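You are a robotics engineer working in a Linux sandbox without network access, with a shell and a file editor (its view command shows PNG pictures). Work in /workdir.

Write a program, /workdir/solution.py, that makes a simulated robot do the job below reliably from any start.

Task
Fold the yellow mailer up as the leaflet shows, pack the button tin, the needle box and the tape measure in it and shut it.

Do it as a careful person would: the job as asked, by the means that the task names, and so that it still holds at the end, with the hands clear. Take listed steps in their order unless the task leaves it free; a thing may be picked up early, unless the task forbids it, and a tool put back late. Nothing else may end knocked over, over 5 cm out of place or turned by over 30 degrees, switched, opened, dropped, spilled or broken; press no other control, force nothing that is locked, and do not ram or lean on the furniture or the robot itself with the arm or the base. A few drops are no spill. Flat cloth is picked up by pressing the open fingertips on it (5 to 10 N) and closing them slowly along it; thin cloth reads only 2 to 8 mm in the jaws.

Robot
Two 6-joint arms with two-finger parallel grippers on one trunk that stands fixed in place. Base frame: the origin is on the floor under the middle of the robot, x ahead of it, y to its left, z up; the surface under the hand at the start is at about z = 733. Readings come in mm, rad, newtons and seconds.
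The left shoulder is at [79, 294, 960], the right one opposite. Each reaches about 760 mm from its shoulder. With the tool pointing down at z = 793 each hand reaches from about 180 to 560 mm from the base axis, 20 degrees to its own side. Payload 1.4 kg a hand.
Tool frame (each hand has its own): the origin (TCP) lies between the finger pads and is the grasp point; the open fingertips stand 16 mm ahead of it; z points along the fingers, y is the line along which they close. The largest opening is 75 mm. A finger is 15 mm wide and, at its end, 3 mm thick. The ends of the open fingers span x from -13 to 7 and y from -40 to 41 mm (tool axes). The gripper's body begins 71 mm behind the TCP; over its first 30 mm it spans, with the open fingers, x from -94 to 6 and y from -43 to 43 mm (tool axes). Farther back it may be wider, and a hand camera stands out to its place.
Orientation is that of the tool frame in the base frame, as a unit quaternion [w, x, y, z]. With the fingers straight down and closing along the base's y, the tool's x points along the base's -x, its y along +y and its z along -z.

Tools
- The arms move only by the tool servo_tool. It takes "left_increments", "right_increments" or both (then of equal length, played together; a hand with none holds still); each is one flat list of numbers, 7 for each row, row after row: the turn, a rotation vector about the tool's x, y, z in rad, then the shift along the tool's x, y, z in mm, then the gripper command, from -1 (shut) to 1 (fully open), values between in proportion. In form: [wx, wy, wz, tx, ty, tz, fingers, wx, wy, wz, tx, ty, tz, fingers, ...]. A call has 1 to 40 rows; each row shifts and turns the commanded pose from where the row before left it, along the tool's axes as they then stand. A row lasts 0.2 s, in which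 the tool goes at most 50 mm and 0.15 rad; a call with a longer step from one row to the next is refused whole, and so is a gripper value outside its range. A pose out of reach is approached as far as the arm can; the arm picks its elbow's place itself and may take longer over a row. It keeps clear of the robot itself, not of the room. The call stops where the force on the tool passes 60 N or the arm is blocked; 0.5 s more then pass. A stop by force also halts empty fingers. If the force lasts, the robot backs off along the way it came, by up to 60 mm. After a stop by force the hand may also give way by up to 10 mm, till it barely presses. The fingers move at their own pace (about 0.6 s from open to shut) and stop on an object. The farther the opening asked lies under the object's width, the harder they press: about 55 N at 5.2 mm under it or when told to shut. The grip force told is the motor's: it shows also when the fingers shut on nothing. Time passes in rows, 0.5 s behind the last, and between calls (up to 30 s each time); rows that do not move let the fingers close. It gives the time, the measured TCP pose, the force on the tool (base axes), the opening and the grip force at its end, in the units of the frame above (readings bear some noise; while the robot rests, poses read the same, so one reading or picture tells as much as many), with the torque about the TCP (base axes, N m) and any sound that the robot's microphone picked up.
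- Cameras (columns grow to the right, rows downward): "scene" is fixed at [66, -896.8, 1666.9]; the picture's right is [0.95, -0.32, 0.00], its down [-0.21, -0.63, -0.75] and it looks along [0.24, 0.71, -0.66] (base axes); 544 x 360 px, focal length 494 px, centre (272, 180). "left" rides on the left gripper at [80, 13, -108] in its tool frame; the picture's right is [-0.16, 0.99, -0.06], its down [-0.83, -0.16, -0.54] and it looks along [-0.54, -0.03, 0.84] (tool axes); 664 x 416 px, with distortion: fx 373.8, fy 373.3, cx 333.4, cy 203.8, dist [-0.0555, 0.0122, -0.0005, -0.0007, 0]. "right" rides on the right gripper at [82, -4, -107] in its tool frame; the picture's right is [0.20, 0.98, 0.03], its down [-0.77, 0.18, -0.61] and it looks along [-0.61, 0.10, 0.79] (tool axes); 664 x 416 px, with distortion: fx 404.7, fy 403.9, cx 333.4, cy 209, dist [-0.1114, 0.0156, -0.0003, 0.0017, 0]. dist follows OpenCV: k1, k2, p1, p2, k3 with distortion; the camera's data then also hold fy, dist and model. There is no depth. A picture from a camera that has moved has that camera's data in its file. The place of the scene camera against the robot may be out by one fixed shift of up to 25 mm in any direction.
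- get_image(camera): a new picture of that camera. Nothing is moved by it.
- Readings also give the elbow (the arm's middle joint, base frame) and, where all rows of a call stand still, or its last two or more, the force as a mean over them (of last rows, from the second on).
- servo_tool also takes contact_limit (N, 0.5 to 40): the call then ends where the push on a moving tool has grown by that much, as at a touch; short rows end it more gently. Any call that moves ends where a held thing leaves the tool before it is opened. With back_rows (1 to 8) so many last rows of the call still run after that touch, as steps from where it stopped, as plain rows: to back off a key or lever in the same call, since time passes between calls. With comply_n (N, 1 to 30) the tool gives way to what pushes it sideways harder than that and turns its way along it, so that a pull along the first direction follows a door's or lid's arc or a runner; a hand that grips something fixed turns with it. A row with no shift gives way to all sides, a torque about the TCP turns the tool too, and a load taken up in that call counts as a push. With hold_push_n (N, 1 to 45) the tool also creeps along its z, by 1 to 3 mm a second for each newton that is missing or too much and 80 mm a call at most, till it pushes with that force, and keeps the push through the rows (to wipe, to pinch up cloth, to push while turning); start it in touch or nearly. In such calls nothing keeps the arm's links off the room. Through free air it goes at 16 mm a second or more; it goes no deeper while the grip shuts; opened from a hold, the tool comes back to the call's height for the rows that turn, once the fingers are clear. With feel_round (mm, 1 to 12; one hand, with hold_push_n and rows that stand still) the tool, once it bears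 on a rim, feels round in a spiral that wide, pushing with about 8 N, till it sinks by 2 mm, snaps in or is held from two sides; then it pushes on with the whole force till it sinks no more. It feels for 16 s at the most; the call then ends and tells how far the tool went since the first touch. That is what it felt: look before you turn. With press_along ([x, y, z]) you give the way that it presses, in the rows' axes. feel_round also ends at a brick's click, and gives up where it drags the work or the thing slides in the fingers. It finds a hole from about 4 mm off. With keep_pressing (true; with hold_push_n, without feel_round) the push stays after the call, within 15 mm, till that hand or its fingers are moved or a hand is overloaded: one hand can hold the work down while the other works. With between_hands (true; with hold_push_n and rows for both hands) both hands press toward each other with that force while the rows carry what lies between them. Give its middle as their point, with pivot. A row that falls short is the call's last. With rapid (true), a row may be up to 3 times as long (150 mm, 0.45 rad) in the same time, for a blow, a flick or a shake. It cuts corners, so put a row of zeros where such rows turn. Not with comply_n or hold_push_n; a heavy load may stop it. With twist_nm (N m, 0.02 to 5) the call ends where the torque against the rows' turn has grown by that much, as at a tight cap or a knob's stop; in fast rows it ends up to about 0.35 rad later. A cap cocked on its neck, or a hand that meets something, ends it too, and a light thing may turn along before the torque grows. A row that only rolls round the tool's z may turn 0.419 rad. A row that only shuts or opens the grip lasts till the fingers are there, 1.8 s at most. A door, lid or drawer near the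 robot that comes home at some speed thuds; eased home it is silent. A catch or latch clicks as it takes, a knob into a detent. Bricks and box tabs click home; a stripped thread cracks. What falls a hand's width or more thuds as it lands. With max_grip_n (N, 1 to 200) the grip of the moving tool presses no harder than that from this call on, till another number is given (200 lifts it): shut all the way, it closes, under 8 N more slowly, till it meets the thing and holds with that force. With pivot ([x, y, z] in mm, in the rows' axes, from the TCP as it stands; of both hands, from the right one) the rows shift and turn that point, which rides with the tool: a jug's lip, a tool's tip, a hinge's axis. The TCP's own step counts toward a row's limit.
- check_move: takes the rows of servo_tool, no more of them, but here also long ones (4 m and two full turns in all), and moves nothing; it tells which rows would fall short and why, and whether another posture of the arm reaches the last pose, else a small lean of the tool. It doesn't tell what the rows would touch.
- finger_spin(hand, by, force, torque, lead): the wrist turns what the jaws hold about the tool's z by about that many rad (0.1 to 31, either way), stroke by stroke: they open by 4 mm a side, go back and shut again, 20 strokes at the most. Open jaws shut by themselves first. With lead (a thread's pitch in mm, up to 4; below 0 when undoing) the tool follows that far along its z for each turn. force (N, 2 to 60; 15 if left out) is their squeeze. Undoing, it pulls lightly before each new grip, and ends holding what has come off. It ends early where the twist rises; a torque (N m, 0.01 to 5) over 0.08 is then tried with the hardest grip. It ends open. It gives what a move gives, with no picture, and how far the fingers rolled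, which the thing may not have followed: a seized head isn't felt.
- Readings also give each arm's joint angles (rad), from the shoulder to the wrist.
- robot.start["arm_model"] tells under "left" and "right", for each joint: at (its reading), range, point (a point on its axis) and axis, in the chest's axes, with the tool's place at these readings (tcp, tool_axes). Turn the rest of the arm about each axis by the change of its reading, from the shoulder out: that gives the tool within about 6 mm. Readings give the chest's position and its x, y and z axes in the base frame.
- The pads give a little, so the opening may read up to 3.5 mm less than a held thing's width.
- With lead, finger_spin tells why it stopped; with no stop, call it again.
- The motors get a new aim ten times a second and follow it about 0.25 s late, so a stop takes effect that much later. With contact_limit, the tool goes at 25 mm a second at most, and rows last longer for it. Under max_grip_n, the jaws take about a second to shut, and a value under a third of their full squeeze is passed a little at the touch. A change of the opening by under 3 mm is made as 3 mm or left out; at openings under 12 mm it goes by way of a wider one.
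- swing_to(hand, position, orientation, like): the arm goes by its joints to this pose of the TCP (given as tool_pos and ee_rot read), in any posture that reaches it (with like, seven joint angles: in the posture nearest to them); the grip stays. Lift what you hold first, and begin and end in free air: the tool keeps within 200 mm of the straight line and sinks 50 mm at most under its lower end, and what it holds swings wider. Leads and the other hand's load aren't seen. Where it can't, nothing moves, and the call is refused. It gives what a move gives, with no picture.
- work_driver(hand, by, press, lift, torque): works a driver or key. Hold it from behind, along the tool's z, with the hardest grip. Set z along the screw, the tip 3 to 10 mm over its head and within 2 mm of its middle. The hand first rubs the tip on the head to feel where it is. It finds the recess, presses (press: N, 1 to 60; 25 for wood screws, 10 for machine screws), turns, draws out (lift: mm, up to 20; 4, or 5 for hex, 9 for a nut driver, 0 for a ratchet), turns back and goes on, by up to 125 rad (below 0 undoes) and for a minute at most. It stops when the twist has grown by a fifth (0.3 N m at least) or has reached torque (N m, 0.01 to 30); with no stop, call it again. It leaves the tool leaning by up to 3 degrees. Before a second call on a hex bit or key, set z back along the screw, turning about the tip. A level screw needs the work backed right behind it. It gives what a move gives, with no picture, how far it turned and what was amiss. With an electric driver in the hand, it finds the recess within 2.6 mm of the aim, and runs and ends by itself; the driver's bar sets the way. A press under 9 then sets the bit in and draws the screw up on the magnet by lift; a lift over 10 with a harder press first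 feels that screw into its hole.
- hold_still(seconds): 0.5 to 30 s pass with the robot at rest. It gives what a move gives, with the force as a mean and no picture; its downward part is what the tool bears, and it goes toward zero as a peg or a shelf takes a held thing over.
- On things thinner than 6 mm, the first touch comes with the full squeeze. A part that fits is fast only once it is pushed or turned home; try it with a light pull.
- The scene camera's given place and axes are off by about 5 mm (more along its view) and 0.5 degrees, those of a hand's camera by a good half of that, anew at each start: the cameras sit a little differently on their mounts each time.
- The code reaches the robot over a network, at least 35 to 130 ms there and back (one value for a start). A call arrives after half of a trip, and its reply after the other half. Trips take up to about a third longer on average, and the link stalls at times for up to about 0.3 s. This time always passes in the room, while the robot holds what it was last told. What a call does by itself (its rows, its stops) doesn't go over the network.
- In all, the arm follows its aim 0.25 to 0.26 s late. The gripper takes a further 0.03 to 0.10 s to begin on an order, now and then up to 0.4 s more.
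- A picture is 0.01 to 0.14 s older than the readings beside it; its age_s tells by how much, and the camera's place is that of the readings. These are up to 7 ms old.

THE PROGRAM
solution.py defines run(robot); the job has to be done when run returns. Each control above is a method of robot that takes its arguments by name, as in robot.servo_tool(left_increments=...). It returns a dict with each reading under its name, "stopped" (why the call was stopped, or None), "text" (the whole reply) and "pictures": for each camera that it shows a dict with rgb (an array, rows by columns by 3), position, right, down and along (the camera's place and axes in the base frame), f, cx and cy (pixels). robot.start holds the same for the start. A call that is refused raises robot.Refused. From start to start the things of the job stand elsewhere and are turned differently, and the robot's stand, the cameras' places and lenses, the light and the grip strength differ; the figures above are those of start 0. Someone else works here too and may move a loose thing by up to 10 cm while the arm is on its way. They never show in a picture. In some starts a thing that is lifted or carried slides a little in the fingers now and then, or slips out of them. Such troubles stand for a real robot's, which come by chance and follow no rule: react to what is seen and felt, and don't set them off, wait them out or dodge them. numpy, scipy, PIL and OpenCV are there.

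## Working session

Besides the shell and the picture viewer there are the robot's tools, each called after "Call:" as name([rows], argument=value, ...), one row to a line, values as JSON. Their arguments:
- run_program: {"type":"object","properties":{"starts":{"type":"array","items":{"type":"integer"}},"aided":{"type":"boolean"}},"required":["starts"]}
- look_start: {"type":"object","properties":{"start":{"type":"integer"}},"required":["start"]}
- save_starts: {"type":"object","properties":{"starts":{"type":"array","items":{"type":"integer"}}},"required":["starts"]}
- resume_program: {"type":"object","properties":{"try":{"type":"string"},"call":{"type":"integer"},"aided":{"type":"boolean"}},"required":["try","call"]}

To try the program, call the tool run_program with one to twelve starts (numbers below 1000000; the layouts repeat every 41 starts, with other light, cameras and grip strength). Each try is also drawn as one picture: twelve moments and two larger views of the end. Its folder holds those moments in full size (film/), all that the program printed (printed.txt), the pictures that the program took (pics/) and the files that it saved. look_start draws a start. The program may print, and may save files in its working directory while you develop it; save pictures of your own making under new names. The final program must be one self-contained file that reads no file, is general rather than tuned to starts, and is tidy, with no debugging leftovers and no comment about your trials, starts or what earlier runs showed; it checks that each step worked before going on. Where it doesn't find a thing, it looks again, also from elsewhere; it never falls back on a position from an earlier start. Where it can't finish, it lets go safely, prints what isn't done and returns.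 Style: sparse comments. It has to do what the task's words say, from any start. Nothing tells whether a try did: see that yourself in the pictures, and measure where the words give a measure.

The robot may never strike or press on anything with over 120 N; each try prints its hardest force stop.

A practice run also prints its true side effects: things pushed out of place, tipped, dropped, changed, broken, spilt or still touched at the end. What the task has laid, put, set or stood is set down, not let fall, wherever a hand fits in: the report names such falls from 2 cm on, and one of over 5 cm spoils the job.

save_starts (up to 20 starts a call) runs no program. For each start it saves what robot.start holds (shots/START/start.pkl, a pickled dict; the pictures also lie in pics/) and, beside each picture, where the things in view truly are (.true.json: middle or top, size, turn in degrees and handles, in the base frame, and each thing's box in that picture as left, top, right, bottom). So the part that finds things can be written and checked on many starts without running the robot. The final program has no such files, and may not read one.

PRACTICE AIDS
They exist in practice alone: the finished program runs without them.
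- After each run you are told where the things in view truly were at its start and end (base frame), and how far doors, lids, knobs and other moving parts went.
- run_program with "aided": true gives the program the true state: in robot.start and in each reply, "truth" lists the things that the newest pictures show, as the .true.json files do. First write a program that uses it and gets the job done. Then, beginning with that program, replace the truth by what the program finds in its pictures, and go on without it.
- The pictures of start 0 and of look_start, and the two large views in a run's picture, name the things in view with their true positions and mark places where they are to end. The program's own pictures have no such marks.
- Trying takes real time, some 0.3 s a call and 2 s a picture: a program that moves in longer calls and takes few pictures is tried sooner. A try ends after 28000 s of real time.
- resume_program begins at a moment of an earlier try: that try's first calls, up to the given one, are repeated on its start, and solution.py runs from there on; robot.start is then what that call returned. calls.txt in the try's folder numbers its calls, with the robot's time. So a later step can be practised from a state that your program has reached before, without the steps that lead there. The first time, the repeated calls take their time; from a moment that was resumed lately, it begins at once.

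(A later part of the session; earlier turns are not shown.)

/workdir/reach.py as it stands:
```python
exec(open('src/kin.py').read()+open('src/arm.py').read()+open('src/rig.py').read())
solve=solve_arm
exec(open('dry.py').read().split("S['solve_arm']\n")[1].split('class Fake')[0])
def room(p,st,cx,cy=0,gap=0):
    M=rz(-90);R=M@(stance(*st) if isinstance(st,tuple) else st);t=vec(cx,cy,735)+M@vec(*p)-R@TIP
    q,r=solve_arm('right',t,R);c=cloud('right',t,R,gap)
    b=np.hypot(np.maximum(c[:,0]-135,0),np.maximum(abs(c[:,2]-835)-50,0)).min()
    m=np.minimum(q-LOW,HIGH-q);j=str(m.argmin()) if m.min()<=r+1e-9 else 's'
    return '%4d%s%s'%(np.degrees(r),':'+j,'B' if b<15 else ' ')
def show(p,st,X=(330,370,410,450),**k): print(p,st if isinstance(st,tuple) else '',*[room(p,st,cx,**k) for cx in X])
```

```bash
cd /workdir && cat src/setup.py; cat b.sh; cat lg.sh ov.sh
```

```text
MIDDLE = vec(0, 62, 0)
# Inside corners of the blank's outline: where a fingertip is set down, and where it is then aimed.
NOTCHES = {'front': ((170, -76, 0), (149, -60, 0)), 'back': ((170, 76, 0), (149, 60, 0)),
           'wing': ((132, 127, 0), (99, 116, 0)), 'tuck': ((104, 240, 0), (84, 222, 0))}
PAIRS = [('back', 'front'), ('front', 'back'), ('tuck', 'front'), ('front', 'tuck'), ('wing', 'front'), ('front', 'wing'),
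         ('wing', 'wing')]


def placed_at(box, middle, yaw):
    x, y, _ = middle - rz(yaw) @ MIDDLE
    return {**box, 'x': x, 'y': y, 'yaw': yaw}


def partway(a, b, t):
    ends = [origin(box) + rz(box['yaw']) @ MIDDLE for box in (a, b)]
    return placed_at(a, ends[0] + t * (ends[1] - ends[0]), a['yaw'] + t * wrap(b['yaw'] - a['yaw']))


def swept(a, b):
    return np.concatenate([carry(frames(partway(a, b, t)), OWNER[::2], EDGE[::2]) for t in np.linspace(0, 1, 30)])


def hover(pose):
    """Where a hand's camera sees well what it would take at this pose."""
    return pose.moved(70 * UP + 65 * unit(pose.R[:, 0] * (1, 1, 0)))


class Setup(Bench):
    """Finds everything, clears the work place and slides the mailer about."""

    def survey(self):
        for _ in range(3):
            views = self.tour(OVERVIEW + STUDY[::2])
            score, blank = find_blank(views[:2 * len(OVERVIEW)], self.box)
            blank = score > 0.5 and self.sight.study(views, blank)
            if blank:
                self.box = blank
                found = find_things([self.sight.placed(view) for view in views], blank['z'])
                self.things = {name: thing for name, (score, thing) in found.items() if score > 0.45}
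                self.table = Table(views, blank, self.things.values())
                if len(self.things) == len(THINGS):
                    return
        raise Trouble('not found: ' + (', '.join(set(THINGS) - set(self.things)) if self.table else 'the mailer'))

    def study(self):
        for _ in range(2):
            blank = self.sight.study(self.tour(STUDY[::-1]), self.box)
            if blank:
                self.box = blank
                return
            self.find_mailer()
        raise Trouble('the pictures of the blank disagree')

    def berth(self, x):
        """The mailer squared up before the robot, as far ahead up to x as there is room for it."""
        for x in np.arange(x, 300, -5.0):
            goal = {**self.box, 'x': x, 'y': 0.0, 'yaw': -90.0}
            edges = carry(frames(goal), OWNER, EDGE)
            if self.table.room(edges[edges[:, 2] < goal['z'] + 80]) > 24:
                break
        return goal

    def route(self, goal):
        """Places by which the mailer gets to a goal without touching anything fixed."""
        for x in np.arange(goal['x'] + 62, 330, -5.0):
            if self.table.room(vec(x, 0, 0)) > 265:
                break
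        stops = [self.box, *(placed_at(goal, vec(x, 0, 0), box['yaw']) for box in (self.box, goal)), goal]
        return stops[next((k for k in (3, 2) if self.passable(stops[k])), 1):]

    def passable(self, goal):
        return self.table.room(swept(self.box, goal)) >= min(18, self.table.room(swept(self.box, self.box)) - 4)

    def track(self, s, points, swings=(0, 60, -70)):
        """Poses that slide the shut fingertips along the table through these points, as far as the arm can."""
        path = []
        for p, step in zip(points, np.diff(points, axis=0, prepend=points[:1])):
            way, home = step / max(np.linalg.norm(step), 1e-3), homeward(s, p)
            poses = (Pose(p + tilt / 10 * UP, stance(home + s * swings[0], home + 180, tilt), 0, 2.2 * (way - UP))
                     for tilt in range(0, 57, 7))
            pose = next((pose for pose in poses if self.rig.reaches(HAND[s], pose, pose.moved(40 * UP))), None)
            # Friction wedges a fingertip against the table where it is pushed ahead of its arm.
            if not pose or self.table.depth(p) < 8 or UP @ self.rig.give(HAND[s], pose) @ (UP - 1.45 * way) < 0:
                return max(path, self.track(s, points, swings[1:]) if swings[1:] else [], key=len)
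            path.append(pose)
        return path

    def push(self, paths):
        self.go({s: [*self.rig.detour(HAND[s], path[0].moved(40 * UP)), path[0].moved(9 * UP)]
                 for s, path in paths.items()})
        self.go({s: path[0].moved(push=-3 * UP) for s, path in paths.items()}, 30, rest=1)
        paths = {s: [pose.moved((self.at(s).p - path[0].p) * UP, push=pose.push) for pose in path]
                 for s, path in paths.items()}
        self.go(paths, 60, rest=1)
        self.go({s: path[-1].moved(push=0.3 * path[-1].push) for s, path in paths.items()}, rest=1)
        self.go({s: [self.at(s).moved(gap=0), self.at(s).moved(40 * UP, 0)] for s in paths})

    def steer(self, goal):
        """Takes the flat blank toward a goal between two fingertips in opposite notches, as far as they can."""
        stages, best = [self.box] + [partway(self.box, goal, t) for t in np.linspace(0, 1, 13)], [(), ()]
        for pair in PAIRS:
            for k in (1, -1):
                points = {s: np.array([origin(box) + rz(box['yaw']) @ (vec(k * s, 1, 1) * NOTCHES[notch][i > 0])
                                       for i, box in enumerate(stages)]) for s, notch in zip(HAND, pair)}
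                apart = np.cumprod((points[-1] - points[1])[:, 1] > 185).sum()
                if apart > len(best):
                    best = max(best, list(zip(*(self.track(s, points[s][:apart]) for s in HAND))), key=len)
        if len(best) > 3:
            self.push(dict(zip(HAND, zip(*best))))
            self.box = stages[len(best) - 1]
        return len(best) > 3

    def shove(self):
        """Pushes the flat blank toward the work place with one hand, from a notch through its middle."""
        M, options = rz(self.box['yaw']), []
        wanted = vec(WORK + 30, 0, self.box['z']) - origin(self.box) - M @ MIDDLE
        for entry, notch in [*NOTCHES.values(), ((0, -130, 0), (0, -108, 0))]:
            for m in (vec(1, 1, 1), vec(-1, 1, 1)):
                way = M @ unit(vec(0, 55, 0) - m * notch)
                shift, points = way * min(80, way @ wanted), [origin(self.box) + M @ (m * p) for p in (entry, notch)]
                for s in HAND if way @ unit(wanted) > 0.3 else ():
                    path = self.track(s, points + [points[1] + shift])
                    goal = {**self.box, 'x': self.box['x'] + shift[0], 'y': self.box['y'] + shift[1]}
                    if len(path) == 3 and s * points[0][1] < 150 and self.passable(goal):
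                        options.append((shift @ wanted - s * points[0][1], s, path, goal))
        if not options:
            raise Trouble('the mailer is out of reach')
        _, s, path, goal = max(options, key=lambda option: option[0])
        self.withdraw(-s)
        self.push({s: path})
        self.box = goal

    def square_up(self):
        for n in range(12):
            goal = self.berth(WORK - 8)
            stops = self.route(goal)
            self.clear(np.concatenate([swept(a, b) for a, b in zip([self.box] + stops, stops)]))
            self.find_mailer()
            if np.linalg.norm(origin(goal) - origin(self.box)) < 9 + n and abs(wrap(self.box['yaw'] + 90)) < 3 + n / 2:
                self.box['yaw'] = wrap(self.box['yaw'] + 90) - 90
                return
            if not self.steer(self.route(goal)[0]):
                self.shove()
        raise Trouble('the mailer will not slide into place')

    def in_the_way(self, p, sweep):
        return (abs(p[1]) < 365 - 0.8 * max(0, p[0] - 520)
                or np.linalg.norm(sweep[:, :2] - p[:2], axis=1).min() < 65)

    def clear(self, sweep):
        for _ in range(8):
            names = [name for name, thing in self.things.items() if self.in_the_way(thing.p, sweep)]
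            if not names:
                return
            self.put_aside(max(names, key=lambda name: abs(self.things[name].p[1])), sweep)
        raise Trouble('the work place cannot be cleared')

    def grasp_at(self, thing, bearing, tilt, lean=0):
        gap = min(75, 2 * thing.half[1] + 26)
        R = rz(bearing) @ rx(lean) @ stance(0, 180, tilt)
        return Pose(thing.p + (6 + gap / 2 * abs(R[2, 1])) * UP, R, gap)

    def grasps(self, thing, tilts, leans=(0, 12, -12, 22, -22)):
        """The ways to take a thing, best first: side, tilt and pose."""
        others = np.concatenate([t.outline() for t in self.things.values() if t.name != thing.name]
                                + [[t.p] for t in self.things.values() if t.name != thing.name])
        options = []
        for s in HAND:
            home = homeward(s, thing.p)
            for bearing in home + np.arange(-105, 106, 15) if thing.round else (thing.yaw, thing.yaw + 180):
                for rank, tilt in enumerate(tilts):
                    for lean in leans:
                        pose = self.grasp_at(thing, bearing, tilt, lean)
                        near = abs((others - thing.p) @ rz(bearing))[:, :2] - (24, pose.gap / 2 + 12)
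                        cost = (abs(wrap(bearing - home)) / 90 + rank + abs(lean) / 3 + s * thing.p[1] / 30
                                + max(0, 8 - near.max(1).min()))
                        options.append((cost, s, tilt, pose))
        for _, s, tilt, pose in sorted(options, key=lambda option: option[0]):
            if self.rig.reaches(HAND[s], pose, hover(pose)) and all(map(self.spares_mailer, (pose, hover(pose)))):
                yield s, tilt, pose

    def sighted(self, thing, views, z=None):
        masks = [~tones(view, self.box['z']).bare & (view.card == 0) for view in views]
        if z is None:
            near = (np.linalg.norm((GRID - thing.p)[..., :2], axis=2) < 130) & (self.table.distance > 10)
            score, seen = find_things(views, self.box['z'], near)[thing.name]
            guess = seen if score > 0.45 else thing
        else:
            guess = Thing(thing.name, vec(*thing.p[:2], z), thing.yaw)
        seen, share = fit_thing(views, masks, guess)
        return seen if share > 0.85 else None

    def seek(self, name):
        for stops in (OVERVIEW, OVERVIEW[::-1]):
            score, self.things[name] = find_things(self.tour(stops), self.box['z'], self.table.distance > 10)[name]
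            if score > 0.45:
                return self.park(*HAND)
        raise Trouble('the %s is not to be found' % name)

    def pick(self, name, plan):
        """Takes a thing in the way that plan chooses for it as it is last seen; gives that choice."""
        for _ in range(6):
            thing = self.things[name]
            choice = plan(thing)
            if not choice:
                return None
            s, pose = choice[:2]
            self.withdraw(-s)
            self.lift(s)
            self.go({s: self.rig.detour(HAND[s], hover(pose))}, 180)
            seen = self.sighted(thing, self.views(s))
            if not seen:
                self.seek(name)
                continue
            self.things[name], twist = seen, 0 if seen.round else wrap(2 * (seen.yaw - thing.yaw)) / 2
            if np.linalg.norm(seen.p - thing.p) > 10 or abs(twist) > 8:
                continue
            pose = Pose(pose.p + seen.p - thing.p, rz(twist) @ pose.R, pose.gap)
            self.go({s: [pose.moved(36 * UP), pose.moved(6 * UP)]}, 70)
            self.go({s: pose.moved(-4 * UP, push=-5 * UP)}, 30, rest=2)
            # The touch tells the table's height here, and with it a close picture places the thing exactly.
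            rise = self.at(s).p[2] + 4 - pose.p[2]
            close = rise < 13 and self.sighted(seen, self.views(s), seen.p[2] + rise)
            if close and np.linalg.norm((close.p - seen.p)[:2]) < 18:
                self.go({s: pose.moved(close.p - seen.p)}, 40, rest=1)
                self.rig.settle(HAND[s], within=1.5)
                if abs(self.grip(s, force=14) / (2 * seen.half[1]) - 0.97) < 0.2:
                    return choice
            self.grip(s, pose.gap)
            self.lift(s)
        raise Trouble('the %s cannot be picked up' % name)

    def deliver(self, s, name, way, landing):
        """Carries a thing low over the table, then along a way, and sets it down; tells whether it stayed held."""
        self.rig.carried = {HAND[s]: self.at(s).gap}
        try:
            self.go({s: self.aim(s).moved(36 * UP)}, 70)
            level = [pose.moved((way[0].p - pose.p) * UP) for pose in self.rig.detour(HAND[s], way[0])]
            self.go({s: level + way[1:]}, 100)
            self.rig.settle(HAND[s], within=1.5)
            self.go({s: [pose.moved(push=-2 * UP) for pose in landing]}, 30, rest=1)
            return True
        except Trouble as why:
            print('%s: %s' % (name, why))
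            self.rig.wait(1)
            if self.rig.holds():
                self.go({s: self.aim(s).moved((landing[0].p - self.aim(s).p) * UP)}, 40, rest=1)
                self.grip(s, self.at(s).gap + 10)
            return False
        finally:
            self.rig.carried, self.things[name].p = {}, vec(*self.at(s).p[:2], self.box['z'])

    def put_aside(self, name, sweep):
        """Sets a thing down beside the work place, turned so that it is easy to take again."""
        spots = [vec(x, y * s, self.box['z']) for x in range(260, 560, 20) for y in range(385, 560, 20) for s in HAND]
        spots = [p for p in spots if self.table.depth(p) > 70 and self.table.room(p) > 90
                 and np.linalg.norm(sweep[:, :2] - p[:2], axis=1).min() > 80
                 and all(np.linalg.norm(t.p - p) > 100 for t in self.things.values() if t.name != name)]

        def plan(thing):
            for s, tilt, pose in self.grasps(thing, (20, 30, 10, 40, 0, -10)):
                for p in sorted(spots, key=lambda p: np.linalg.norm(p - thing.p) + 2 * abs(p[0] - 400))[:60]:
                    down = self.grasp_at(Thing(name, p), homeward(s, p), tilt).moved(gap=0)
                    if self.rig.reaches(HAND[s], down):
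                        return s, pose, down, Thing(name, p, homeward(s, p))

        choice = self.pick(name, plan)
        if not choice:
            raise Trouble('the %s is out of reach' % name)
        s, pose, down, self.things[name] = choice
        self.deliver(s, name, [down.moved(36 * UP), down.moved(8 * UP)], [down])
        self.grip(s, pose.gap)
        self.go({s: [self.aim(s).moved(36 * UP), hover(self.aim(s))]})
        seen = self.sighted(self.things[name], self.views(s))
        if seen:
            self.things[name] = seen
        else:
            self.seek(name)
# b.sh [STOP [TRACE [CAMS]]] dev build; b.sh final
P="kin cam arm box rig track sight table bench setup walls sides pack lid job"
for k in $P; do [ -f src/$k.py ] && cat src/$k.py; done > solution.py
[ "$1" = final ] || { cat src/dev2.py; echo "LIMIT=${LIMIT:-0};STOP=${1:-99};TRACE='$2'.split();CAMS='${3:-scene}'.split()"; } >> solution.py
python3 -m py_compile solution.py
# lg.sh [start glob] [grep pattern] : logs of the newest run
n=$(ls runs | tail -1 | cut -c1-3); for d in runs/${n}_start${1:-*}; do echo "== $d"; grep -E "${2:-.}" $d/log.txt | cut -c1-230; done
# overview of the newest run (or run $1)
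n=${1:-$(ls runs | tail -1 | cut -c1-3)}; for d in runs/${n}_start*; do echo "== $d $(grep '^CK' $d/log.txt | awk '{printf "%s:%s ",$2,$NF}') $(tail -1 $d/log.txt)"; grep -E '>>|Error|  !' $d/log.txt | grep -v "heard: [a-z ,]*click" | cut -c1-${2:-150} | head -${3:-10}; done
```

```bash
cd /workdir && cat src/dev2.py; cat dry.py; cat clear.py | head -60
```

```text
import pickle,os,sys,io,traceback,time
np.set_printoptions(precision=1,suppress=True,linewidth=200)
NAME={k:'yellow mailer '+{'front':'front wall','back':'back wall','tuck':'tuck flap'}.get(k,k.replace('outer','outer wall').replace('inner','inner wall').replace('top','wall top').replace('wing','lid wing')) for k in CREASES}
SHORT=lambda k:''.join({'left':'L','right':'R','front':'f','back':'b','ear':'E','outer':'o','inner':'i','top':'t','wing':'W'}.get(w,w) for w in k.split())
I=lambda v:'('+','.join('%d'%round(x) for x in v)+')'
JOB=[]
LOG=open('log.txt','w',1)
def log(*a): print(*a,file=LOG)
class Spy:
    def __init__(s,robot): s.r=robot;s.n=0;s.left=LIMIT;s.start=robot.start;s.Refused=robot.Refused;s.T={};s.told={};s.off=None;s.t=0
    def __getattr__(s,k):
        def f(**kw):
            s.left-=1;assert s.left!=0,'LIMIT'
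            s.n+=1;r=getattr(s.r,k)(**kw);s.t=r.get('t',s.t)
            if k=='get_image': s.T.update({t['name']:dict(t,n=s.n) for t in r.get('truth') or []})
            else:
                notes=[l for l in r['text'].split('\n') if l and 'stops so far' not in l and not l.startswith(('left_','right_','left joints','right joints','chest','t:','truth'))]
                if notes: log('  !',s.n,str(notes)[:250])
            return r
        return f
def dump(o,f):
    class P(pickle.Pickler):
        def persistent_id(s,x): return 'robot' if isinstance(x,Spy) else x.__name__ if isinstance(x,type) and globals().get(x.__name__) is x else None
    with open(f,'wb') as h: P(h).dump(o)
def undump(f,spy):
    class U(pickle.Unpickler):
        def persistent_load(s,x): return spy if x=='robot' else globals()[x]
    return U(open(f,'rb')).load()
def tell(j,tag,est=()):
    spy=j.rig.robot;T=spy.T;m=T.get('yellow mailer');o=[]
    for k in CREASES:
        a=T.get(NAME[k],{}).get('now')
        if k in est: o.append('%s=%s~%.0f'%(SHORT(k),'' if a is None or T[NAME[k]].get('n',0)<spy.n-2 else '%.0f'%a,j.box[k]));spy.told[k]=a or 0
        elif a is not None and abs(a-spy.told.get(k,0))>1.9: o.append('%s=%.0f'%(SHORT(k),a));spy.told[k]=a
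    b=vec(*(j.box[k] for k in PLACE));tag[0]==' ' or o.append('box'+I(b))
    if m:
        e=b-(*m['centre'][:2],m['yaw']);e[2]=wrap(e[2])
        if tag in('survey','study'): spy.off=e
        o.append('err'+I(e-(0 if spy.off is None else spy.off))+(' tilt%d'%m['tilt'] if m['tilt'] else ''))
    for s,h in HAND.items():
        e=(j.at(s).p-j.aim(s).p)@rz(j.box['yaw'])
        if np.linalg.norm(e)>7 or j.aim(s).push.any(): o.append('%s e%s P%s g%.0f'%(h[0],I(e),I(j.aim(s).push@rz(j.box['yaw'])),j.at(s).gap))
    log('%4d %4ds %s:'%(spy.n,spy.t,tag),*o)
def peek(j,tag,*cams):
    if j.rig.robot.T:
        for c in cams or('scene',): j.rig.robot.get_image(camera=c)
        tell(j,tag)
look0,go0,sighted0,bear0=Bench.look,Bench.go,Setup.sighted,Rig.bear
def look(j,sides,ranges={},earlier=[],**k):
    tag=sys._getframe(1).f_code.co_name;before=dict(j.box);views0=j.views;got=list(earlier)
    j.views=lambda *s:got.extend(views0(*s)) or got[-len(s):]
    try: fit=look0(j,sides,ranges,earlier,**k);tag+=' %d %.2f'%(fit.met,fit.share);return fit
    except Trouble: tag+=' FAILED';raise
    finally:
        del j.views;tell(j,tag,ranges)
        dump(dict(before=before,after=dict(j.box),ranges=ranges,T=j.rig.robot.T,off=j.rig.robot.off,tints=j.sight.tints,views=[dict(n=v.n,hand=v.hand,p=v.p,R=v.R,f=v.f,c=v.c,dist=v.dist,free=np.packbits(v.free>0)) for v in got]),'look%04d.pkl'%j.rig.robot.n)
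def go(j,*a,**k):
    f=sys._getframe(1)
    if '+'+f.f_code.co_name in TRACE:
        ways={s:[w] if isinstance(w,Pose) else list(w) for s,w in a[0].items()}
        for i in range(max(map(len,ways.values()))):
            go0(j,{s:w[min(i,len(w)-1)] for s,w in ways.items()},*a[1:],**k);peek(j,'  %s+%d.%d'%(f.f_code.co_name,f.f_lineno-f.f_code.co_firstlineno,i),*CAMS)
        return
    go0(j,*a,**k)
    if f.f_code.co_name in TRACE: peek(j,'  %s+%d'%(f.f_code.co_name,f.f_lineno-f.f_code.co_firstlineno),*CAMS)
grip0=Bench.grip
def grip(j,*a,**k):
    r=grip0(j,*a,**k)
    if '+'+sys._getframe(1).f_code.co_name in TRACE: peek(j,'  grip %.1f'%r,*CAMS)
    return r
Bench.grip=grip
def sighted(j,thing,*a):
    r=sighted0(j,thing,*a);t=j.rig.robot.T.get(thing.name);log('%4d  '%j.rig.robot.n,thing.name,I(thing.p),'seen',r and I([*r.p,r.yaw]),t and 'true'+I([*(t['centre']+j.rig.robot.off*(1,1,0)),t['yaw'],t['tilt']]))
    v=a[0][0];im=v.rgb[:,:,::-1].copy();U=lambda X:np.round(v.project(np.array(X))[0]).astype('i4');o=(r or thing).outline();P=j.rig.at(v.hand)
    for z in(0,thing.height): cv2.polylines(im,[U(o+z*UP)],True,(0,255,0) if r else (0,0,255))
    for y in(-.5,.5): cv2.polylines(im,[U([P.p+P.R@(x,y*P.gap,z) for x,z in((6,-30),(6,0),(-6,0),(-31,-30))])],False,(0,255,255))
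    cv2.imwrite('s%04d.png'%j.rig.robot.n,im);return r
def bear(g,*a,**k):
    r=bear0(g,*a,**k);log('      bear %.1f'%r);return r
Bench.look,Bench.go,Setup.sighted,Rig.bear=look,go,sighted,bear
view0=Sight.view
def view(t,h):
    v=view0(t,h);v.n=t.rig.robot.n;return v
Sight.view=view
play0=Rig.go
def rgo(g,ways,*a,**k):
    play0(g,ways,*a,**k)
    if '+'+sys._getframe(1).f_code.co_name in TRACE: peek(JOB[0],'    '+sys._getframe(1).f_code.co_name,*CAMS)
    if sys._getframe(1).f_code.co_name in TRACE:
        x=''
        if g.robot.T and sys._getframe(1).f_code.co_name=='follow':
            g.nf=getattr(g,'nf',0)+1
            if g.nf%3: return
            h=list(ways)[-1];g.robot.get_image(camera='scene');b=sys._getframe(2).f_locals['self'].box;A=[g.robot.T[NAME[k]]['now'] for k in('lid','tuck')];p,R=spot('tuck',vec(0,228.7,0),*A);m=g.robot.T['yellow mailer']
            x='L%.0f T%.0f r'%tuple(A)+I((((g.at(h).p-origin(b))@rz(b['yaw'])-p)@R)[1:])+I([*m['centre'][:2],m['yaw'],m['tilt']])
        log('   ',g.robot.n,*['e'+I((g.at(h).p-g.aim[h].p)@rz(-90))+'P'+I(g.aim[h].push@rz(-90)) for h in ways],x)
Rig.go=rgo
print0=print
def print(*a,**k): print0(*a,**k) if 'file' in k else print0('  >>',*a,file=LOG)
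def run(robot):
    spy=Spy(robot);start=os.getcwd().split('start')[-1].split('_')[0];done=0;t0=time.time()
    key=lambda r:np.r_[r['left_tool_pos'],r['right_tool_pos'],r['t']]
    if robot.start['t']>0:
        f=min(('/workdir/ck2/'+k for k in os.listdir('/workdir/ck2') if k.split('_')[0]==start),key=lambda k:abs(np.array(k[:-4].split('_')[1:],float)-key(robot.start)).sum())
        j,done,d=undump(f,spy);spy.__dict__.update(d);j.posts=BESIDE_LID if done>15 else OVER_TRAY;log('resumed',f,key(robot.start))
    else: j=Job(spy)
    JOB.append(j)
    try:
        for i,(_,step,*args) in enumerate(j.steps()):
            if i<done: continue
            name=step.__name__;assert j.perform(step,*args)
            spy.T and spy.get_image(camera='scene');j.rig.wait(.5);tell(j,name);log('CK',i,name,*args,'call',spy.n);os.makedirs('/workdir/ck2',exist_ok=True)
            dump((j,i+1,{k:spy.__dict__[k] for k in('n','T','told','off')}),'/workdir/ck2/%s_%s.pkl'%(start,'_'.join('%.1f'%x for x in key(j.rig.last))))
            if i==STOP or done-i-1==STOP: break
    except Exception as e: log('LIMIT' if str(e)=='LIMIT' else 'FAILED' if isinstance(e,AssertionError) else traceback.format_exc()[-700:]);peek(j,'end','left','right','scene')
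    log('real %ds'%(time.time()-t0))
# dry.py [start]: runs solution.py on an ideal robot, reports reach and clearances
import sys,pickle,numpy as np,runpy
from scipy.spatial import cKDTree
from scipy.spatial.transform import Rotation as Rot
S={};exec(open('solution.py').read().split('import pickle')[0],S);chain,solve=S['chain'],S['solve_arm']
def cloud(h,p,R,gap):
    L=[]
    for z in np.arange(16,-60,-5.):
        t=np.interp(-z,[-16,5,50],[2.5,7,25]);xb=np.interp(-z,[-16,32,48],[-6,-50,-92])
        for x in np.linspace(xb,6,6):
            for s in(1,-1): L+=[(x,s*gap/2,z),(x,s*(gap/2+t),z)]
    L+=[(x,y,z) for x in np.linspace(-94,6,8) for y in np.linspace(-43,43,7) for z in(-71,-86)]
    L+=[(-44+32*np.cos(a),32*np.sin(a),z) for a in np.arange(0,6.28,.4) for z in range(-100,-200,-12)]
    L+=[(88+x,y,-120+z) for x in(-13,13) for y in(-13,13) for z in(-13,13)]+[(x,0,-130) for x in range(0,80,10)]
    P=chain(h,solve(h,p,R)[0])[0];u=np.random.RandomState(0).randn(60,3);u*=38/np.linalg.norm(u,axis=1)[:,None]
    z=chain(h,solve(h,p,R)[0])[1][4]*(1 if h=='left' else -1);v=u-np.outer(u@z,z);v*=31/np.linalg.norm(v,axis=1)[:,None]
    return np.r_[np.array(L)@R.T+p,P[3]+u,(P[3]+P[4])/2+u,P[4]+86*z+v[:30],P[4]+60*z+v[30:],[P[4]+86*z]]
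class Fake:
    class Refused(Exception): pass
    def __init__(s,n):
        s.start=pickle.load(open(f'shots/{n}/start.pkl','rb'));s.r=dict(s.start,text='t:',stopped=None);s.w={};s.C={};s.todo={'left':[],'right':[]}
        for h in s.todo: s.C[h]=[cloud(h,np.array(s.r[h+'_tool_pos']),S['from_quat'](s.r[h+'_ee_rot']),75)]*2
    def servo_tool(s,**k):
        def low(n,v,lim):
            if v<lim: s.w[n]=round(float(min(v,s.w.get(n,1e9))),2 if lim<1 else None)
        rows={h:np.reshape(k[h+'_increments'],(-1,7)) for h in('left','right') if h+'_increments' in k}
        for i in range(len(next(iter(rows.values())))):
            for h in rows:
                r=rows[h][i];low('step',50-np.linalg.norm(r[3:6]),0);low('turn',.15-np.linalg.norm(r[:3]),0);gap=(r[6]+1)*37.5
                (p,R),qa=s.todo[h].pop(0);a,A=chain(h,qa)[2:]
                b,B=chain(h,qa+(solve(h,p,R)[0]-qa)*S['FLEX']/(1+S['FLEX']))[2:];q=Rot.from_matrix(B).as_quat()
                s.r.update({h+'_tool_pos':list(b),h+'_ee_rot':[q[3],*q[:3]],h+'_opening':gap})
                low(h[0]+'room',solve(h,p,R)[1],.08);s.C[h]=c,_=cloud(h,p,R,gap),cloud(h,a,A,gap)
                low(h[0]+'body',np.hypot(np.maximum(c[:,0]-135,0),np.maximum(abs(c[:,2]-835)-50,0)).min(),18)
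            D=lambda a,b:cKDTree(a).query(b)[0].min()
            low('cc',D(s.C['left'][0],s.C['right'][0]),35)
            for h in rows: low('ca',D(s.C[h][0],s.C['left' if h=='right' else 'right'][1]),15)
        return dict(s.r)
    def tell(s,tag):
        print(tag,s.w or '',end='; ');s.w={}
    def hold_still(s,**k): return dict(s.r)
    def get_image(s,camera): return dict(s.r,truth=[])
F=Fake(37);Rig=S['Rig'];cmd=Rig.command;row=Rig.row;QS={'left':[],'right':[]}
def command(g,h,pose):
    o=cmd(g,h,pose);QS[h].append((o.p,o.R,g.q[h]));return o
def row2(g,h,pose):
    r=row(g,h,pose);F.todo[h].append((g.sent[h],min(QS[h][-200:],key=lambda k:np.linalg.norm(k[0]-pose.p)+100*np.linalg.norm(k[1]-pose.R))[2]));return r
Rig.row,Rig.command=row2,command
j=S['Job'](F);j.box.update(z=735,x=float(sys.argv[1]));globals().update({k:v for k,v in S.items() if k not in globals()})
j.views=lambda *s:(F.w and F.tell(sys._getframe(1).f_code.co_name)) or []
exec(sys.argv[2] if len(sys.argv)>2 else open('drysteps.py').read());F.tell('end');print()
exec(open('reach.py').read()+open('src/box.py').read())
from scipy.spatial import cKDTree
np.set_printoptions(precision=1,suppress=True,linewidth=200)
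PTS={}
for k,(_,_,_,o) in PANELS.items():
    c=o[:,:2].astype('f4');g=[(x,y,0) for x in np.arange(c[:,0].min(),c[:,0].max(),4) for y in np.arange(c[:,1].min(),c[:,1].max(),4) if cv2.pointPolygonTest(c,(float(x),float(y)),False)>0]
    g+=[a+(b-a)*t for a,b in zip(o,np.roll(o,1,0)) for t in np.linspace(0,1,int(np.linalg.norm(a-b)/2)+2)]
    PTS[k]=np.array(g)
def bx(X,lo,hi):
    d=np.maximum(vec(*lo)-X,X-vec(*hi));return np.linalg.norm(np.maximum(d,0),axis=1)+np.minimum(d.max(1),0)
def sdf(X,gap):
    x,y,z=X.T;y=abs(y)-gap/2
    t=np.interp(-z,[-16,5,50,71],[2.5,7,25,25]);xb=np.interp(-z,[-16,32,48],[-6,-50,-92])
    d=np.stack([z-16,-71-z,x-6,(xb-x)*.72,-y,(y-t)*.95],1)
    f=np.linalg.norm(np.maximum(d,0),axis=1)+np.minimum(d.max(1),0)
    return dict(fin=f,body=bx(X,(-94,-43,-101),(6,43,-71)),wrist=bx(X,(-76,-32,-200),(-12,32,-100)),cam=bx(X,(0,-15,-135),(101,15,-107)))
def clear(p,st,ang,gap=0,skip=(),lim=8,pad=(0,0,0)):
    R=stance(*st) if isinstance(st,tuple) else st;t=vec(*p)-R[:,1]*np.sign(R[:,1]@vec(*pad))*gap/2-R@TIP;o={}
    for k,(A,b) in fold(ang).items():
        X=(PTS[k]@A.T+b-t)@R
        if k in skip: X=X[X[:,2]<0]
        if len(X):
          for n,d in sdf(X,gap).items():
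            if d.min()-1.5<lim:o[k+'/'+n]=round(d.min()-1.5)
    M=rz(-90);c=cloud('right',vec(400,0,735)+M@t,M@R,gap);c=c[((c-vec(400,0,735)-M@t)@M@R)[:,2]<-10]
    if c[:,2].min()-735<lim:o['table']=round(c[:,2].min()-735)
    return o
def cs(a): return np.cos(np.radians(a)),np.sin(np.radians(a))
def chk(p,st,ang,gap=0,skip=(),X=(335,370,400,440),cy=0,pad=(0,0,0)):
    R=stance(*st) if isinstance(st,tuple) else st
    print(np.round(p).astype(int),st if isinstance(st,tuple) else '',*[room(vec(*p)-R[:,1]*np.sign(R[:,1]@vec(*pad))*gap/2,st,cx,cy,gap) for cx in X],clear(p,st,ang,gap,skip,pad=pad))
def body(p,st,F,cx,cy=0):
    M=rz(-90);R=M@stance(*st);t=vec(cx,cy,735)+M@vec(*p)-R@TIP
    q,r=solve_arm('right',t,R);P,A,p_,R_=chain('right',q);w=np.cross(A,p_+R_@TIP-P)@(M@vec(*F))/STIFFNESS
    t,R=chain('right',q+w)[2:];c=cloud('right',t,R,0)
    return '%4d/%-3d'%(np.hypot(np.maximum(c[:,0]-135,0),np.maximum(abs(c[:,2]-835)-50,0)).min(),np.degrees(min(r,solve_arm('right',t,R)[1])))
def cmd(s,p,st,F,gap=0,cx=437,cy=0):
    h='right' if s>0 else 'left';m=vec(s,1,1);M=rz(-90);R=M@(m[:,None]*(stance(*st) if isinstance(st,tuple) else st)*vec(1,s,1));t=vec(cx,cy,735)+M@(m*p)-R@TIP
    q,r=solve_arm(h,t,R);P,A,p_,R_=chain(h,q);w=np.cross(A,p_+R_@TIP-P)@(M@(m*F))/STIFFNESS
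    t2,R2=chain(h,q+w)[2:];c=cloud(h,t2,R2,gap)
    return c,cloud(h,t,R,gap),(c-t2)@R2,min(r,solve_arm(h,t2,R2)[1]),np.hypot(np.maximum(c[:,0]-135,0),np.maximum(abs(c[:,2]-835)-50,0)).min()
def pair(a,b,**k):
    A,B=cmd(-1,*a,**k),cmd(1,*b,**k);d,i=cKDTree(A[0]).query(B[0]);j=d.argmin()
    print(a,b[1],'cc %d'%d[j],A[2][i[j]].round(),B[2][j].round(),'aa %d'%cKDTree(A[1]).query(B[1])[0].min(),'room %d %d body %d %d'%(np.degrees(A[3]),np.degrees(B[3]),A[4],B[4]))
def motor_sdf(h,q,X):
    P,A,p,R=chain(h,q);z=A[4]*SIDE[h];d=(X-P[4])@z;r=np.linalg.norm(X-P[4]-np.outer(d,z),axis=1)
    e=np.c_[r-31,d-86,-45-d];return np.minimum(np.linalg.norm(np.maximum(e,0),axis=1)+np.minimum(e.max(1),0),np.linalg.norm(X-P[3],axis=1)-42)
def cardpts(ang,only=None): return np.concatenate([PTS[k]@A.T+b for k,(A,b) in fold(ang).items() if only is None or k in only])
def motor(p,st,X,cx=405,cy=0):
    M=rz(-90);R=M@(stance(*st) if isinstance(st,tuple) else st);o=vec(cx,cy,735)
    return motor_sdf('right',solve_arm('right',o+M@vec(*p)-R@TIP,R)[0],X@M.T+o).min()-1.5
def hand(p,st,X,gap):
    R=stance(*st) if isinstance(st,tuple) else st;return min(d.min() for d in sdf((X-vec(*p)+R@TIP)@R,gap).values())-1.5
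TRAY={'front':90,'back':90,**{h+k:90 for h in('left','right') for k in(' outer',' top',' inner',' back ear',' front ear')}}
def loaded(p,R,F,cx,cy=0,yaw=0):
    M=rz(-90+yaw);R=M@R;t=vec(cx,cy,735)+M@vec(*p)-R@TIP
    q,r=solve_arm('right',t,R);P,A,p_,R_=chain('right',q);w=np.cross(A,p_+R_@TIP-P)@(M@vec(*F))/STIFFNESS
    m=np.minimum(np.minimum(q,q+w)-LOW,HIGH-np.maximum(q,q+w));return '%3d:%d'%(np.degrees(min(m.min(),r)),m.argmin())
def spot(panel,p,lid=0,tuck=0,wing=0):
    R,t=fold({'back':90,'lid':lid,'tuck':tuck,'right wing':wing})[panel];return R@p+t,R
```

```bash
cd /workdir && sh lg.sh 39 | sed -n '1,200p' | grep -vE "^pose" | cut -c1-200 | sed -n '20,75p'
```

```text
grep: runs/101_start39/log.txt: No such file or directory
```

```bash
cd /workdir && grep -A28 "^CK 5" runs/100_start39/log.txt | cut -c1-200; echo; grep -A22 "^CK 5" runs/100_start2/log.txt | cut -c1-200; for s in 0 1; do echo; grep -A14 "^CK 5" runs/100_start$s/log.txt | cut -c1-200; done
```

```text
CK 5 raise_back -1 call 263
 267  368s look_round 681 0.91: f=0~0 b=~42 box(331,0,-90) err(0,0,0)
 274  384s look_round 713 0.91: box(428,-1,-90) err(-1,-3,-1)
 292  420s look_round 690 0.88: f=20~21 b=~40 box(431,-1,-90) err(-1,-2,-1)
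 294  423s start_front: box(431,-1,-90) err(-1,-2,-1)
CK 6 start_front -1 call 294
 298  425s look_round 678 0.86: f=20~21 box(430,-1,-90) err(-1,-2,-1)
      bear 0.0
 322  468s look_round 668 0.83: f=40~40 b=~40 box(448,-9,-81) err(-2,-3,-1)
      bear 0.0
 346  515s look_round 673 0.87: f=46~43 b=~40 box(462,-13,-74) err(-2,-3,0)
      bear 0.0
 370  561s look_round 670 0.88: f=48~45 b=~39 box(473,-17,-70) err(-2,-3,0)
      bear 5.2
 390  604s look_round 701 0.90: f=80~80 b=~39 box(476,-19,-69) err(0,-3,0)
 392  607s raise_front: box(476,-19,-69) err(0,-3,0)
CK 7 raise_front 1 call 392
 396  609s look_round 661 0.88: f=80~80 RfE=-1~-2 box(476,-19,-69) err(-1,-4,0)
 407  628s look_round 780 0.79: f=81~81 RfE=-1~-1 box(408,1,-90) err(1,-1,0)
 412  638s sweep_front_ear 338 0.79: f=90~91 b=38 box(404,1,-89) err(0,0,0) l e(-2,-1,-2) P(0,0,-18) g2
 420  658s sweep_front_ear 332 0.78: RfE=94~94 box(407,2,-89) err(1,0,-1) l e(-2,0,-2) P(0,0,-18) g2
 424  664s sweep_front_ear: f=81 box(407,2,-89) err(1,0,-1)
CK 8 sweep_front_ear 1 call 424
 429  670s look_round 845 0.83: f=81~81 LfE=-1~-2 box(408,1,-89) err(1,-1,-1)
 434  680s sweep_front_ear 349 0.87: f=90~90 box(410,1,-89) err(0,-1,-1) r e(0,1,-2) P(0,0,-18) g2
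 442  700s sweep_front_ear 355 0.91: LfE=93~93 box(411,-1,-89) err(1,-3,0) r e(0,1,-2) P(0,0,-18) g2
 446  705s sweep_front_ear: f=81 box(411,-1,-89) err(-4,-5,0)
CK 9 sweep_front_ear -1 call 446
 451  711s look_round 930 0.88: b=~38 box(415,2,-89) err(1,-2,0)

CK 5 raise_back -1 call 315
 319  435s look_round 738 0.92: f=0~1 b=~41 box(394,-1,-89) err(0,0,0)
 326  450s look_round 770 0.93: box(430,0,-90) err(0,-1,0)
 344  487s look_round 723 0.88: f=21~21 b=~40 box(432,0,-90) err(0,0,0)
 346  490s start_front: box(432,0,-90) err(0,0,0)
CK 6 start_front -1 call 346
 350  492s look_round 724 0.88: f=21~21 box(432,0,-90) err(-1,0,0)
      bear 0.0
 374  534s look_round 665 0.83: f=42~42 b=~39 box(448,-7,-81) err(-1,0,-1)
      bear 5.2
 394  579s look_round 803 0.88: f=79~79 b=~39 box(454,-10,-79) err(1,0,0)
 396  582s raise_front: box(454,-10,-79) err(1,0,0)
CK 7 raise_front 1 call 396
 400  584s look_round 733 0.87: f=79~79 RfE=-1~-2 box(454,-10,-79) err(1,-1,0)
 411  603s look_round 813 0.84: f=79~79 RfE=-1~-2 box(409,-1,-90) err(1,0,0)
 416  613s sweep_front_ear 331 0.78: f=90~91 b=38 box(407,0,-90) err(0,1,0) l e(-3,0,0) P(0,0,-18) g2
 424  633s sweep_front_ear 333 0.84: RfE=95~95 box(409,1,-90) err(2,2,0) l e(-3,1,0) P(0,0,-18) g2
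 428  638s sweep_front_ear: f=79 box(409,1,-90) err(-2,3,0)
CK 8 sweep_front_ear 1 call 428
 433  644s look_round 884 0.88: f=79~79 LfE=-1~-2 box(413,-2,-90) err(1,0,0)
 438  654s sweep_front_ear 351 0.90: f=90~90 box(413,-3,-90) err(2,0,0) r e(2,1,-1) P(0,0,-18) g2
 446  674s sweep_front_ear 337 0.89: LfE=94~94 box(414,-4,-91) err(2,0,0) r e(2,1,-1) P(0,0,-18) g2
 450  680s sweep_front_ear: f=79 box(414,-4,-91) err(-2,-1,0)

CK 5 raise_back -1 call 271
 275  371s look_round 705 0.89: f=0~1 b=~41 box(396,1,-87) err(0,0,0)
 282  386s look_round 724 0.89: box(426,4,-90) err(-1,-1,0)
 300  422s look_round 687 0.87: f=21~21 b=~40 box(424,3,-89) err(-1,0,0)
 302  425s start_front: box(424,3,-89) err(-1,0,0)
CK 6 start_front -1 call 302
 306  427s look_round 690 0.87: f=21~21 box(424,3,-89) err(-2,0,0)
      bear 7.1
 328  468s look_round 772 0.81: f=82~81 b=~41 box(427,3,-89) err(2,0,0)
 330  472s raise_front: box(427,3,-89) err(2,0,0)
CK 7 raise_front 1 call 330
 334  473s look_round 782 0.83: f=82~81 RfE=-1~-2 box(427,3,-89) err(2,0,0)
 345  493s look_round 761 0.81: f=82~81 RfE=-1~-2 box(405,-1,-89) err(1,1,0)
 350  504s sweep_front_ear 314 0.81: f=90~91 b=38 box(402,0,-89) err(0,2,0) l e(-1,-1,0) P(0,0,-18) g2
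 358  523s sweep_front_ear 330 0.89: RfE=97~97 box(404,-1,-89) err(1,1,0) l e(-1,-1,0) P(0,0,-18) g2

CK 5 raise_back -1 call 239
 243  332s look_round 741 0.89: f=0~0 b=~42 box(402,7,-91) err(0,0,0)
 250  346s look_round 788 0.92: box(427,2,-90) err(0,1,0)
 268  383s look_round 751 0.88: f=20~20 b=~40 box(427,1,-90) err(0,1,0)
 270  386s start_front: box(427,1,-90) err(0,1,0)
CK 6 start_front -1 call 270
 274  388s look_round 738 0.87: f=20~20 box(427,0,-90) err(0,0,0)
      bear 7.4
 296  429s look_round 856 0.86: f=82~81 b=~41 box(429,1,-90) err(1,1,0)
 298  432s raise_front: box(429,1,-90) err(1,1,0)
CK 7 raise_front 1 call 298
 302  434s look_round 871 0.87: f=82~81 RfE=-1~-1 box(429,0,-90) err(1,1,0)
 314  453s look_round 853 0.86: f=82~81 RfE=-1~-1 box(405,-1,-90) err(2,0,0)
 319  464s sweep_front_ear 329 0.87: f=90~91 b=38 box(403,0,-90) err(1,1,0) l e(0,-1,-1) P(0,0,-18) g2
 327  484s sweep_front_ear 324 0.86: RfE=93~93 box(404,-1,-90) err(2,1,-1) l e(0,-1,-1) P(0,0,-18) g2
```

```bash
cd /workdir && ls runs | tail -3; cut -c1-150 runs/101_start*/log.txt | head -60; grep -A24 "^CK 9" runs/100_start2/log.txt | cut -c1-170
```

```text
100_start8
100_start9
101_start0
resumed /workdir/ck2/0_316.7_173.3_899.9_347.0_-95.9_809.1_570.7.pkl [316.7 173.3 899.6 346.9 -96.  809.2 570.7]
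 389  576s look_round 890 0.87: b=~39 box(405,-2,-90) err(1,1,0)
 396  587s fold_side 373 0.82: b=90 Ro=~-1 Rt=~1 Ri=~1 box(406,-3,-89) err(0,0,-1) l e(2,0,4) P(0,0,-16) g2
 399  590s   roll_side+13.0: Lo=5 err(0,0,-1) tilt5 l e(1,1,4) P(0,0,-10) g2
 402  591s   roll_side+15.0: err(0,0,-1) tilt5 l e(1,0,3) P(0,0,-10) g2
 405  593s   roll_side+15.1: err(0,0,-1) tilt5 l e(1,0,3) P(0,0,-10) g2
 408  594s   roll_side+15.2: err(0,-1,-1) tilt5 l e(0,0,3) P(0,0,-10) g2
 411  595s   roll_side+16.0: Ro=13 Rt=7 Ri=6 Lo=1 err(0,-1,0) r e(5,-2,-5) P(0,0,0) g0 l e(1,0,4) P(0,0,-16) g2
 414  596s   roll_side+17.0: Ro=18 Rt=12 Ri=11 err(0,-1,-1) r e(9,-1,-5) P(0,0,0) g0 l e(1,0,4) P(0,0,-16) g2
 417  597s   roll_side+17.1: Ro=29 Rt=29 Ri=17 err(-1,-1,-1) r e(3,1,0) P(-1,0,1) g30 l e(0,1,4) P(0,0,-16) g2
 420  598s   roll_side+17.2: Ro=39 Rt=54 err(-1,-1,-1) r e(1,0,1) P(-1,0,0) g49 l e(1,1,4) P(0,0,-16) g2
 423  599s   roll_side+17.3: Ro=64 Rt=67 Ri=14 err(-1,-1,-1) r e(-4,0,2) P(-2,0,-1) g50 l e(0,1,4) P(0,0,-16) g2
 426  600s     bear: Ro=75 Rt=64 Ri=12 err(-1,-1,-1) r e(-8,1,2) P(-3,0,-3) g44 l e(1,1,4) P(0,0,-16) g2
 429  601s     bear: Rt=67 err(-1,-1,-1) r e(-5,1,4) P(-1,0,-2) g44 l e(1,1,4) P(0,0,-16) g2
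 432  602s     bear: Rt=81 err(-1,-1,-1) r e(-4,1,1) P(-1,0,-2) g44 l e(1,1,4) P(0,0,-16) g2
 435  603s     bear: Rt=89 RfE=99 err(-1,-1,-1) r e(-2,1,2) P(0,0,-2) g44 l e(1,1,4) P(0,0,-16) g2
 438  604s     bear: Ro=79 RfE=106 err(-1,-1,-1) r e(-5,1,6) P(0,0,-3) g44 l e(1,1,4) P(0,0,-16) g2
 441  605s     bear: Ro=84 RfE=116 err(-1,-1,-1) r e(-11,2,9) P(0,0,-4) g44 l e(1,1,4) P(0,0,-16) g2
 444  606s     bear: RfE=119 err(-1,-1,-1) r e(-12,3,9) P(0,0,-7) g44 l e(1,1,4) P(0,0,-16) g2
 447  607s     bear: Ro=88 RfE=125 err(-1,-1,-1) r e(-15,3,7) P(0,0,-9) g44 l e(1,1,4) P(0,0,-16) g2
 450  607s     bear: RfE=127 err(-1,-1,-1) r e(-16,3,7) P(0,0,-11) g44 l e(1,1,4) P(0,0,-16) g2
 453  608s     bear: err(-1,-1,-1) r e(-16,2,6) P(0,0,-13) g44 l e(1,1,4) P(0,0,-16) g2
      bear 13.0
 457  614s   roll_side+27.0: Ri=14 err(-1,-1,-1) r e(-4,2,23) P(3,0,-3) g36 l e(1,1,3) P(0,0,-16) g2
 460  616s   roll_side+28.0: Ri=16 err(-1,-1,-1) r e(-4,3,32) P(2,0,-4) g34 l e(1,1,3) P(0,0,-16) g2
 463  617s   roll_side+28.1: Rt=86 err(-1,-1,-1) r e(-2,1,43) P(2,0,-3) g34 l e(1,1,3) P(0,0,-16) g2
 466  618s   roll_side+29.0: Ri=19 err(-1,-1,-1) r e(-12,2,47) P(0,0,0) g34 l e(1,1,3) P(0,0,-16) g2
 469  620s   grip 8.8: Ro=91 Rt=39 Ri=130 RfE=90 err(-2,-2,-1) r e(-1,5,42) P(0,0,0) g9 l e(0,1,3) P(0,0,-16) g2
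 472  621s   grip 14.0: Rt=66 Ri=107 err(-2,-2,-1) r e(-2,7,17) P(0,0,0) g14 l e(0,1,4) P(0,0,-16) g2
 475  622s   lock_side+7.0: err(-2,-2,-1) r e(-5,8,4) P(0,0,0) g14 l e(0,1,4) P(0,0,-16) g2
 478  625s   grip 9.0: Rt=68 Ri=112 err(-1,-2,-1) r e(-3,7,4) P(0,0,0) g9 l e(0,1,4) P(0,0,-16) g2
LIMIT
 481  625s end: box(406,-3,-89) err(-1,-2,-1) r e(-6,12,9) P(0,0,-22) g9 l e(0,1,4) P(0,0,-16) g2
real 143s
CK 9 sweep_front_ear -1 call 450
 455  686s look_round 917 0.89: b=~39 box(417,-3,-91) err(0,0,0)
 462  697s fold_side 408 0.86: b=91 Ro=~-1 Rt=~1 Ri=~0 box(419,-3,-90) err(0,1,0) l e(0,2,4) P(0,0,-16) g2
      bear 13.0
 489  738s fold_side 378 0.78: f=83 Ro=~79 Rt=75~88 Ri=~88 RfE=90 box(425,1,-89) err(1,2,0) l e(-3,6,4) P(0,0,-16) g2
      bear 0.0
 517  780s fold_side 398 0.87: Ro=~89 Rt=78~92 Ri=~90 box(427,-1,-88) err(1,2,0) l e(-2,6,4) P(0,0,-16) g2
  ! 523 ['heard: click, click']
 527  796s fold_side: Ro=90 Rt=93 Ri=86 box(427,-1,-88) err(0,3,0)
CK 10 fold_side 1 call 527
 533  803s look_round 885 0.88: b=~90 box(428,-4,-88) err(1,0,0)
 544  821s look_round 903 0.89: f=90 b=~90 box(403,1,-90) err(1,0,0)
 549  828s fold_side 339 0.85: Lo=~-1 Lt=0~2 Li=-0~-1 box(403,3,-90) err(1,1,0) r e(-4,4,2) P(0,0,-16) g9
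      bear 13.0
  ! 571 ['heard: click, click']
 577  869s fold_side 326 0.83: Lo=~88 Lt=80~88 Li=~90 LfE=90 box(404,-2,-90) err(3,-3,0) r e(-3,3,1) P(0,0,-16) g9
 587  886s fold_side: Lo=90 Lt=82 Li=97 box(404,-2,-90) err(2,-14,0)
CK 11 fold_side -1 call 587
 593  891s look_round 837 0.85: box(405,11,-90) err(3,0,0)
 597   button tin (397,-424,731) seen (398,-426,730,1) true(403,-428,743,-116,0)
 601   button tin (398,-426,730) seen (398,-424,730,0) true(403,-428,743,-116,0)
 619  932s look_round 824 0.85: box(412,16,-89) err(3,-2,0)
 630  949s look_round 835 0.86: box(408,0,-89) err(3,0,0)
 635  955s pack: box(408,0,-89) err(-1,-6,-4)
CK 12 pack button tin call 635
```

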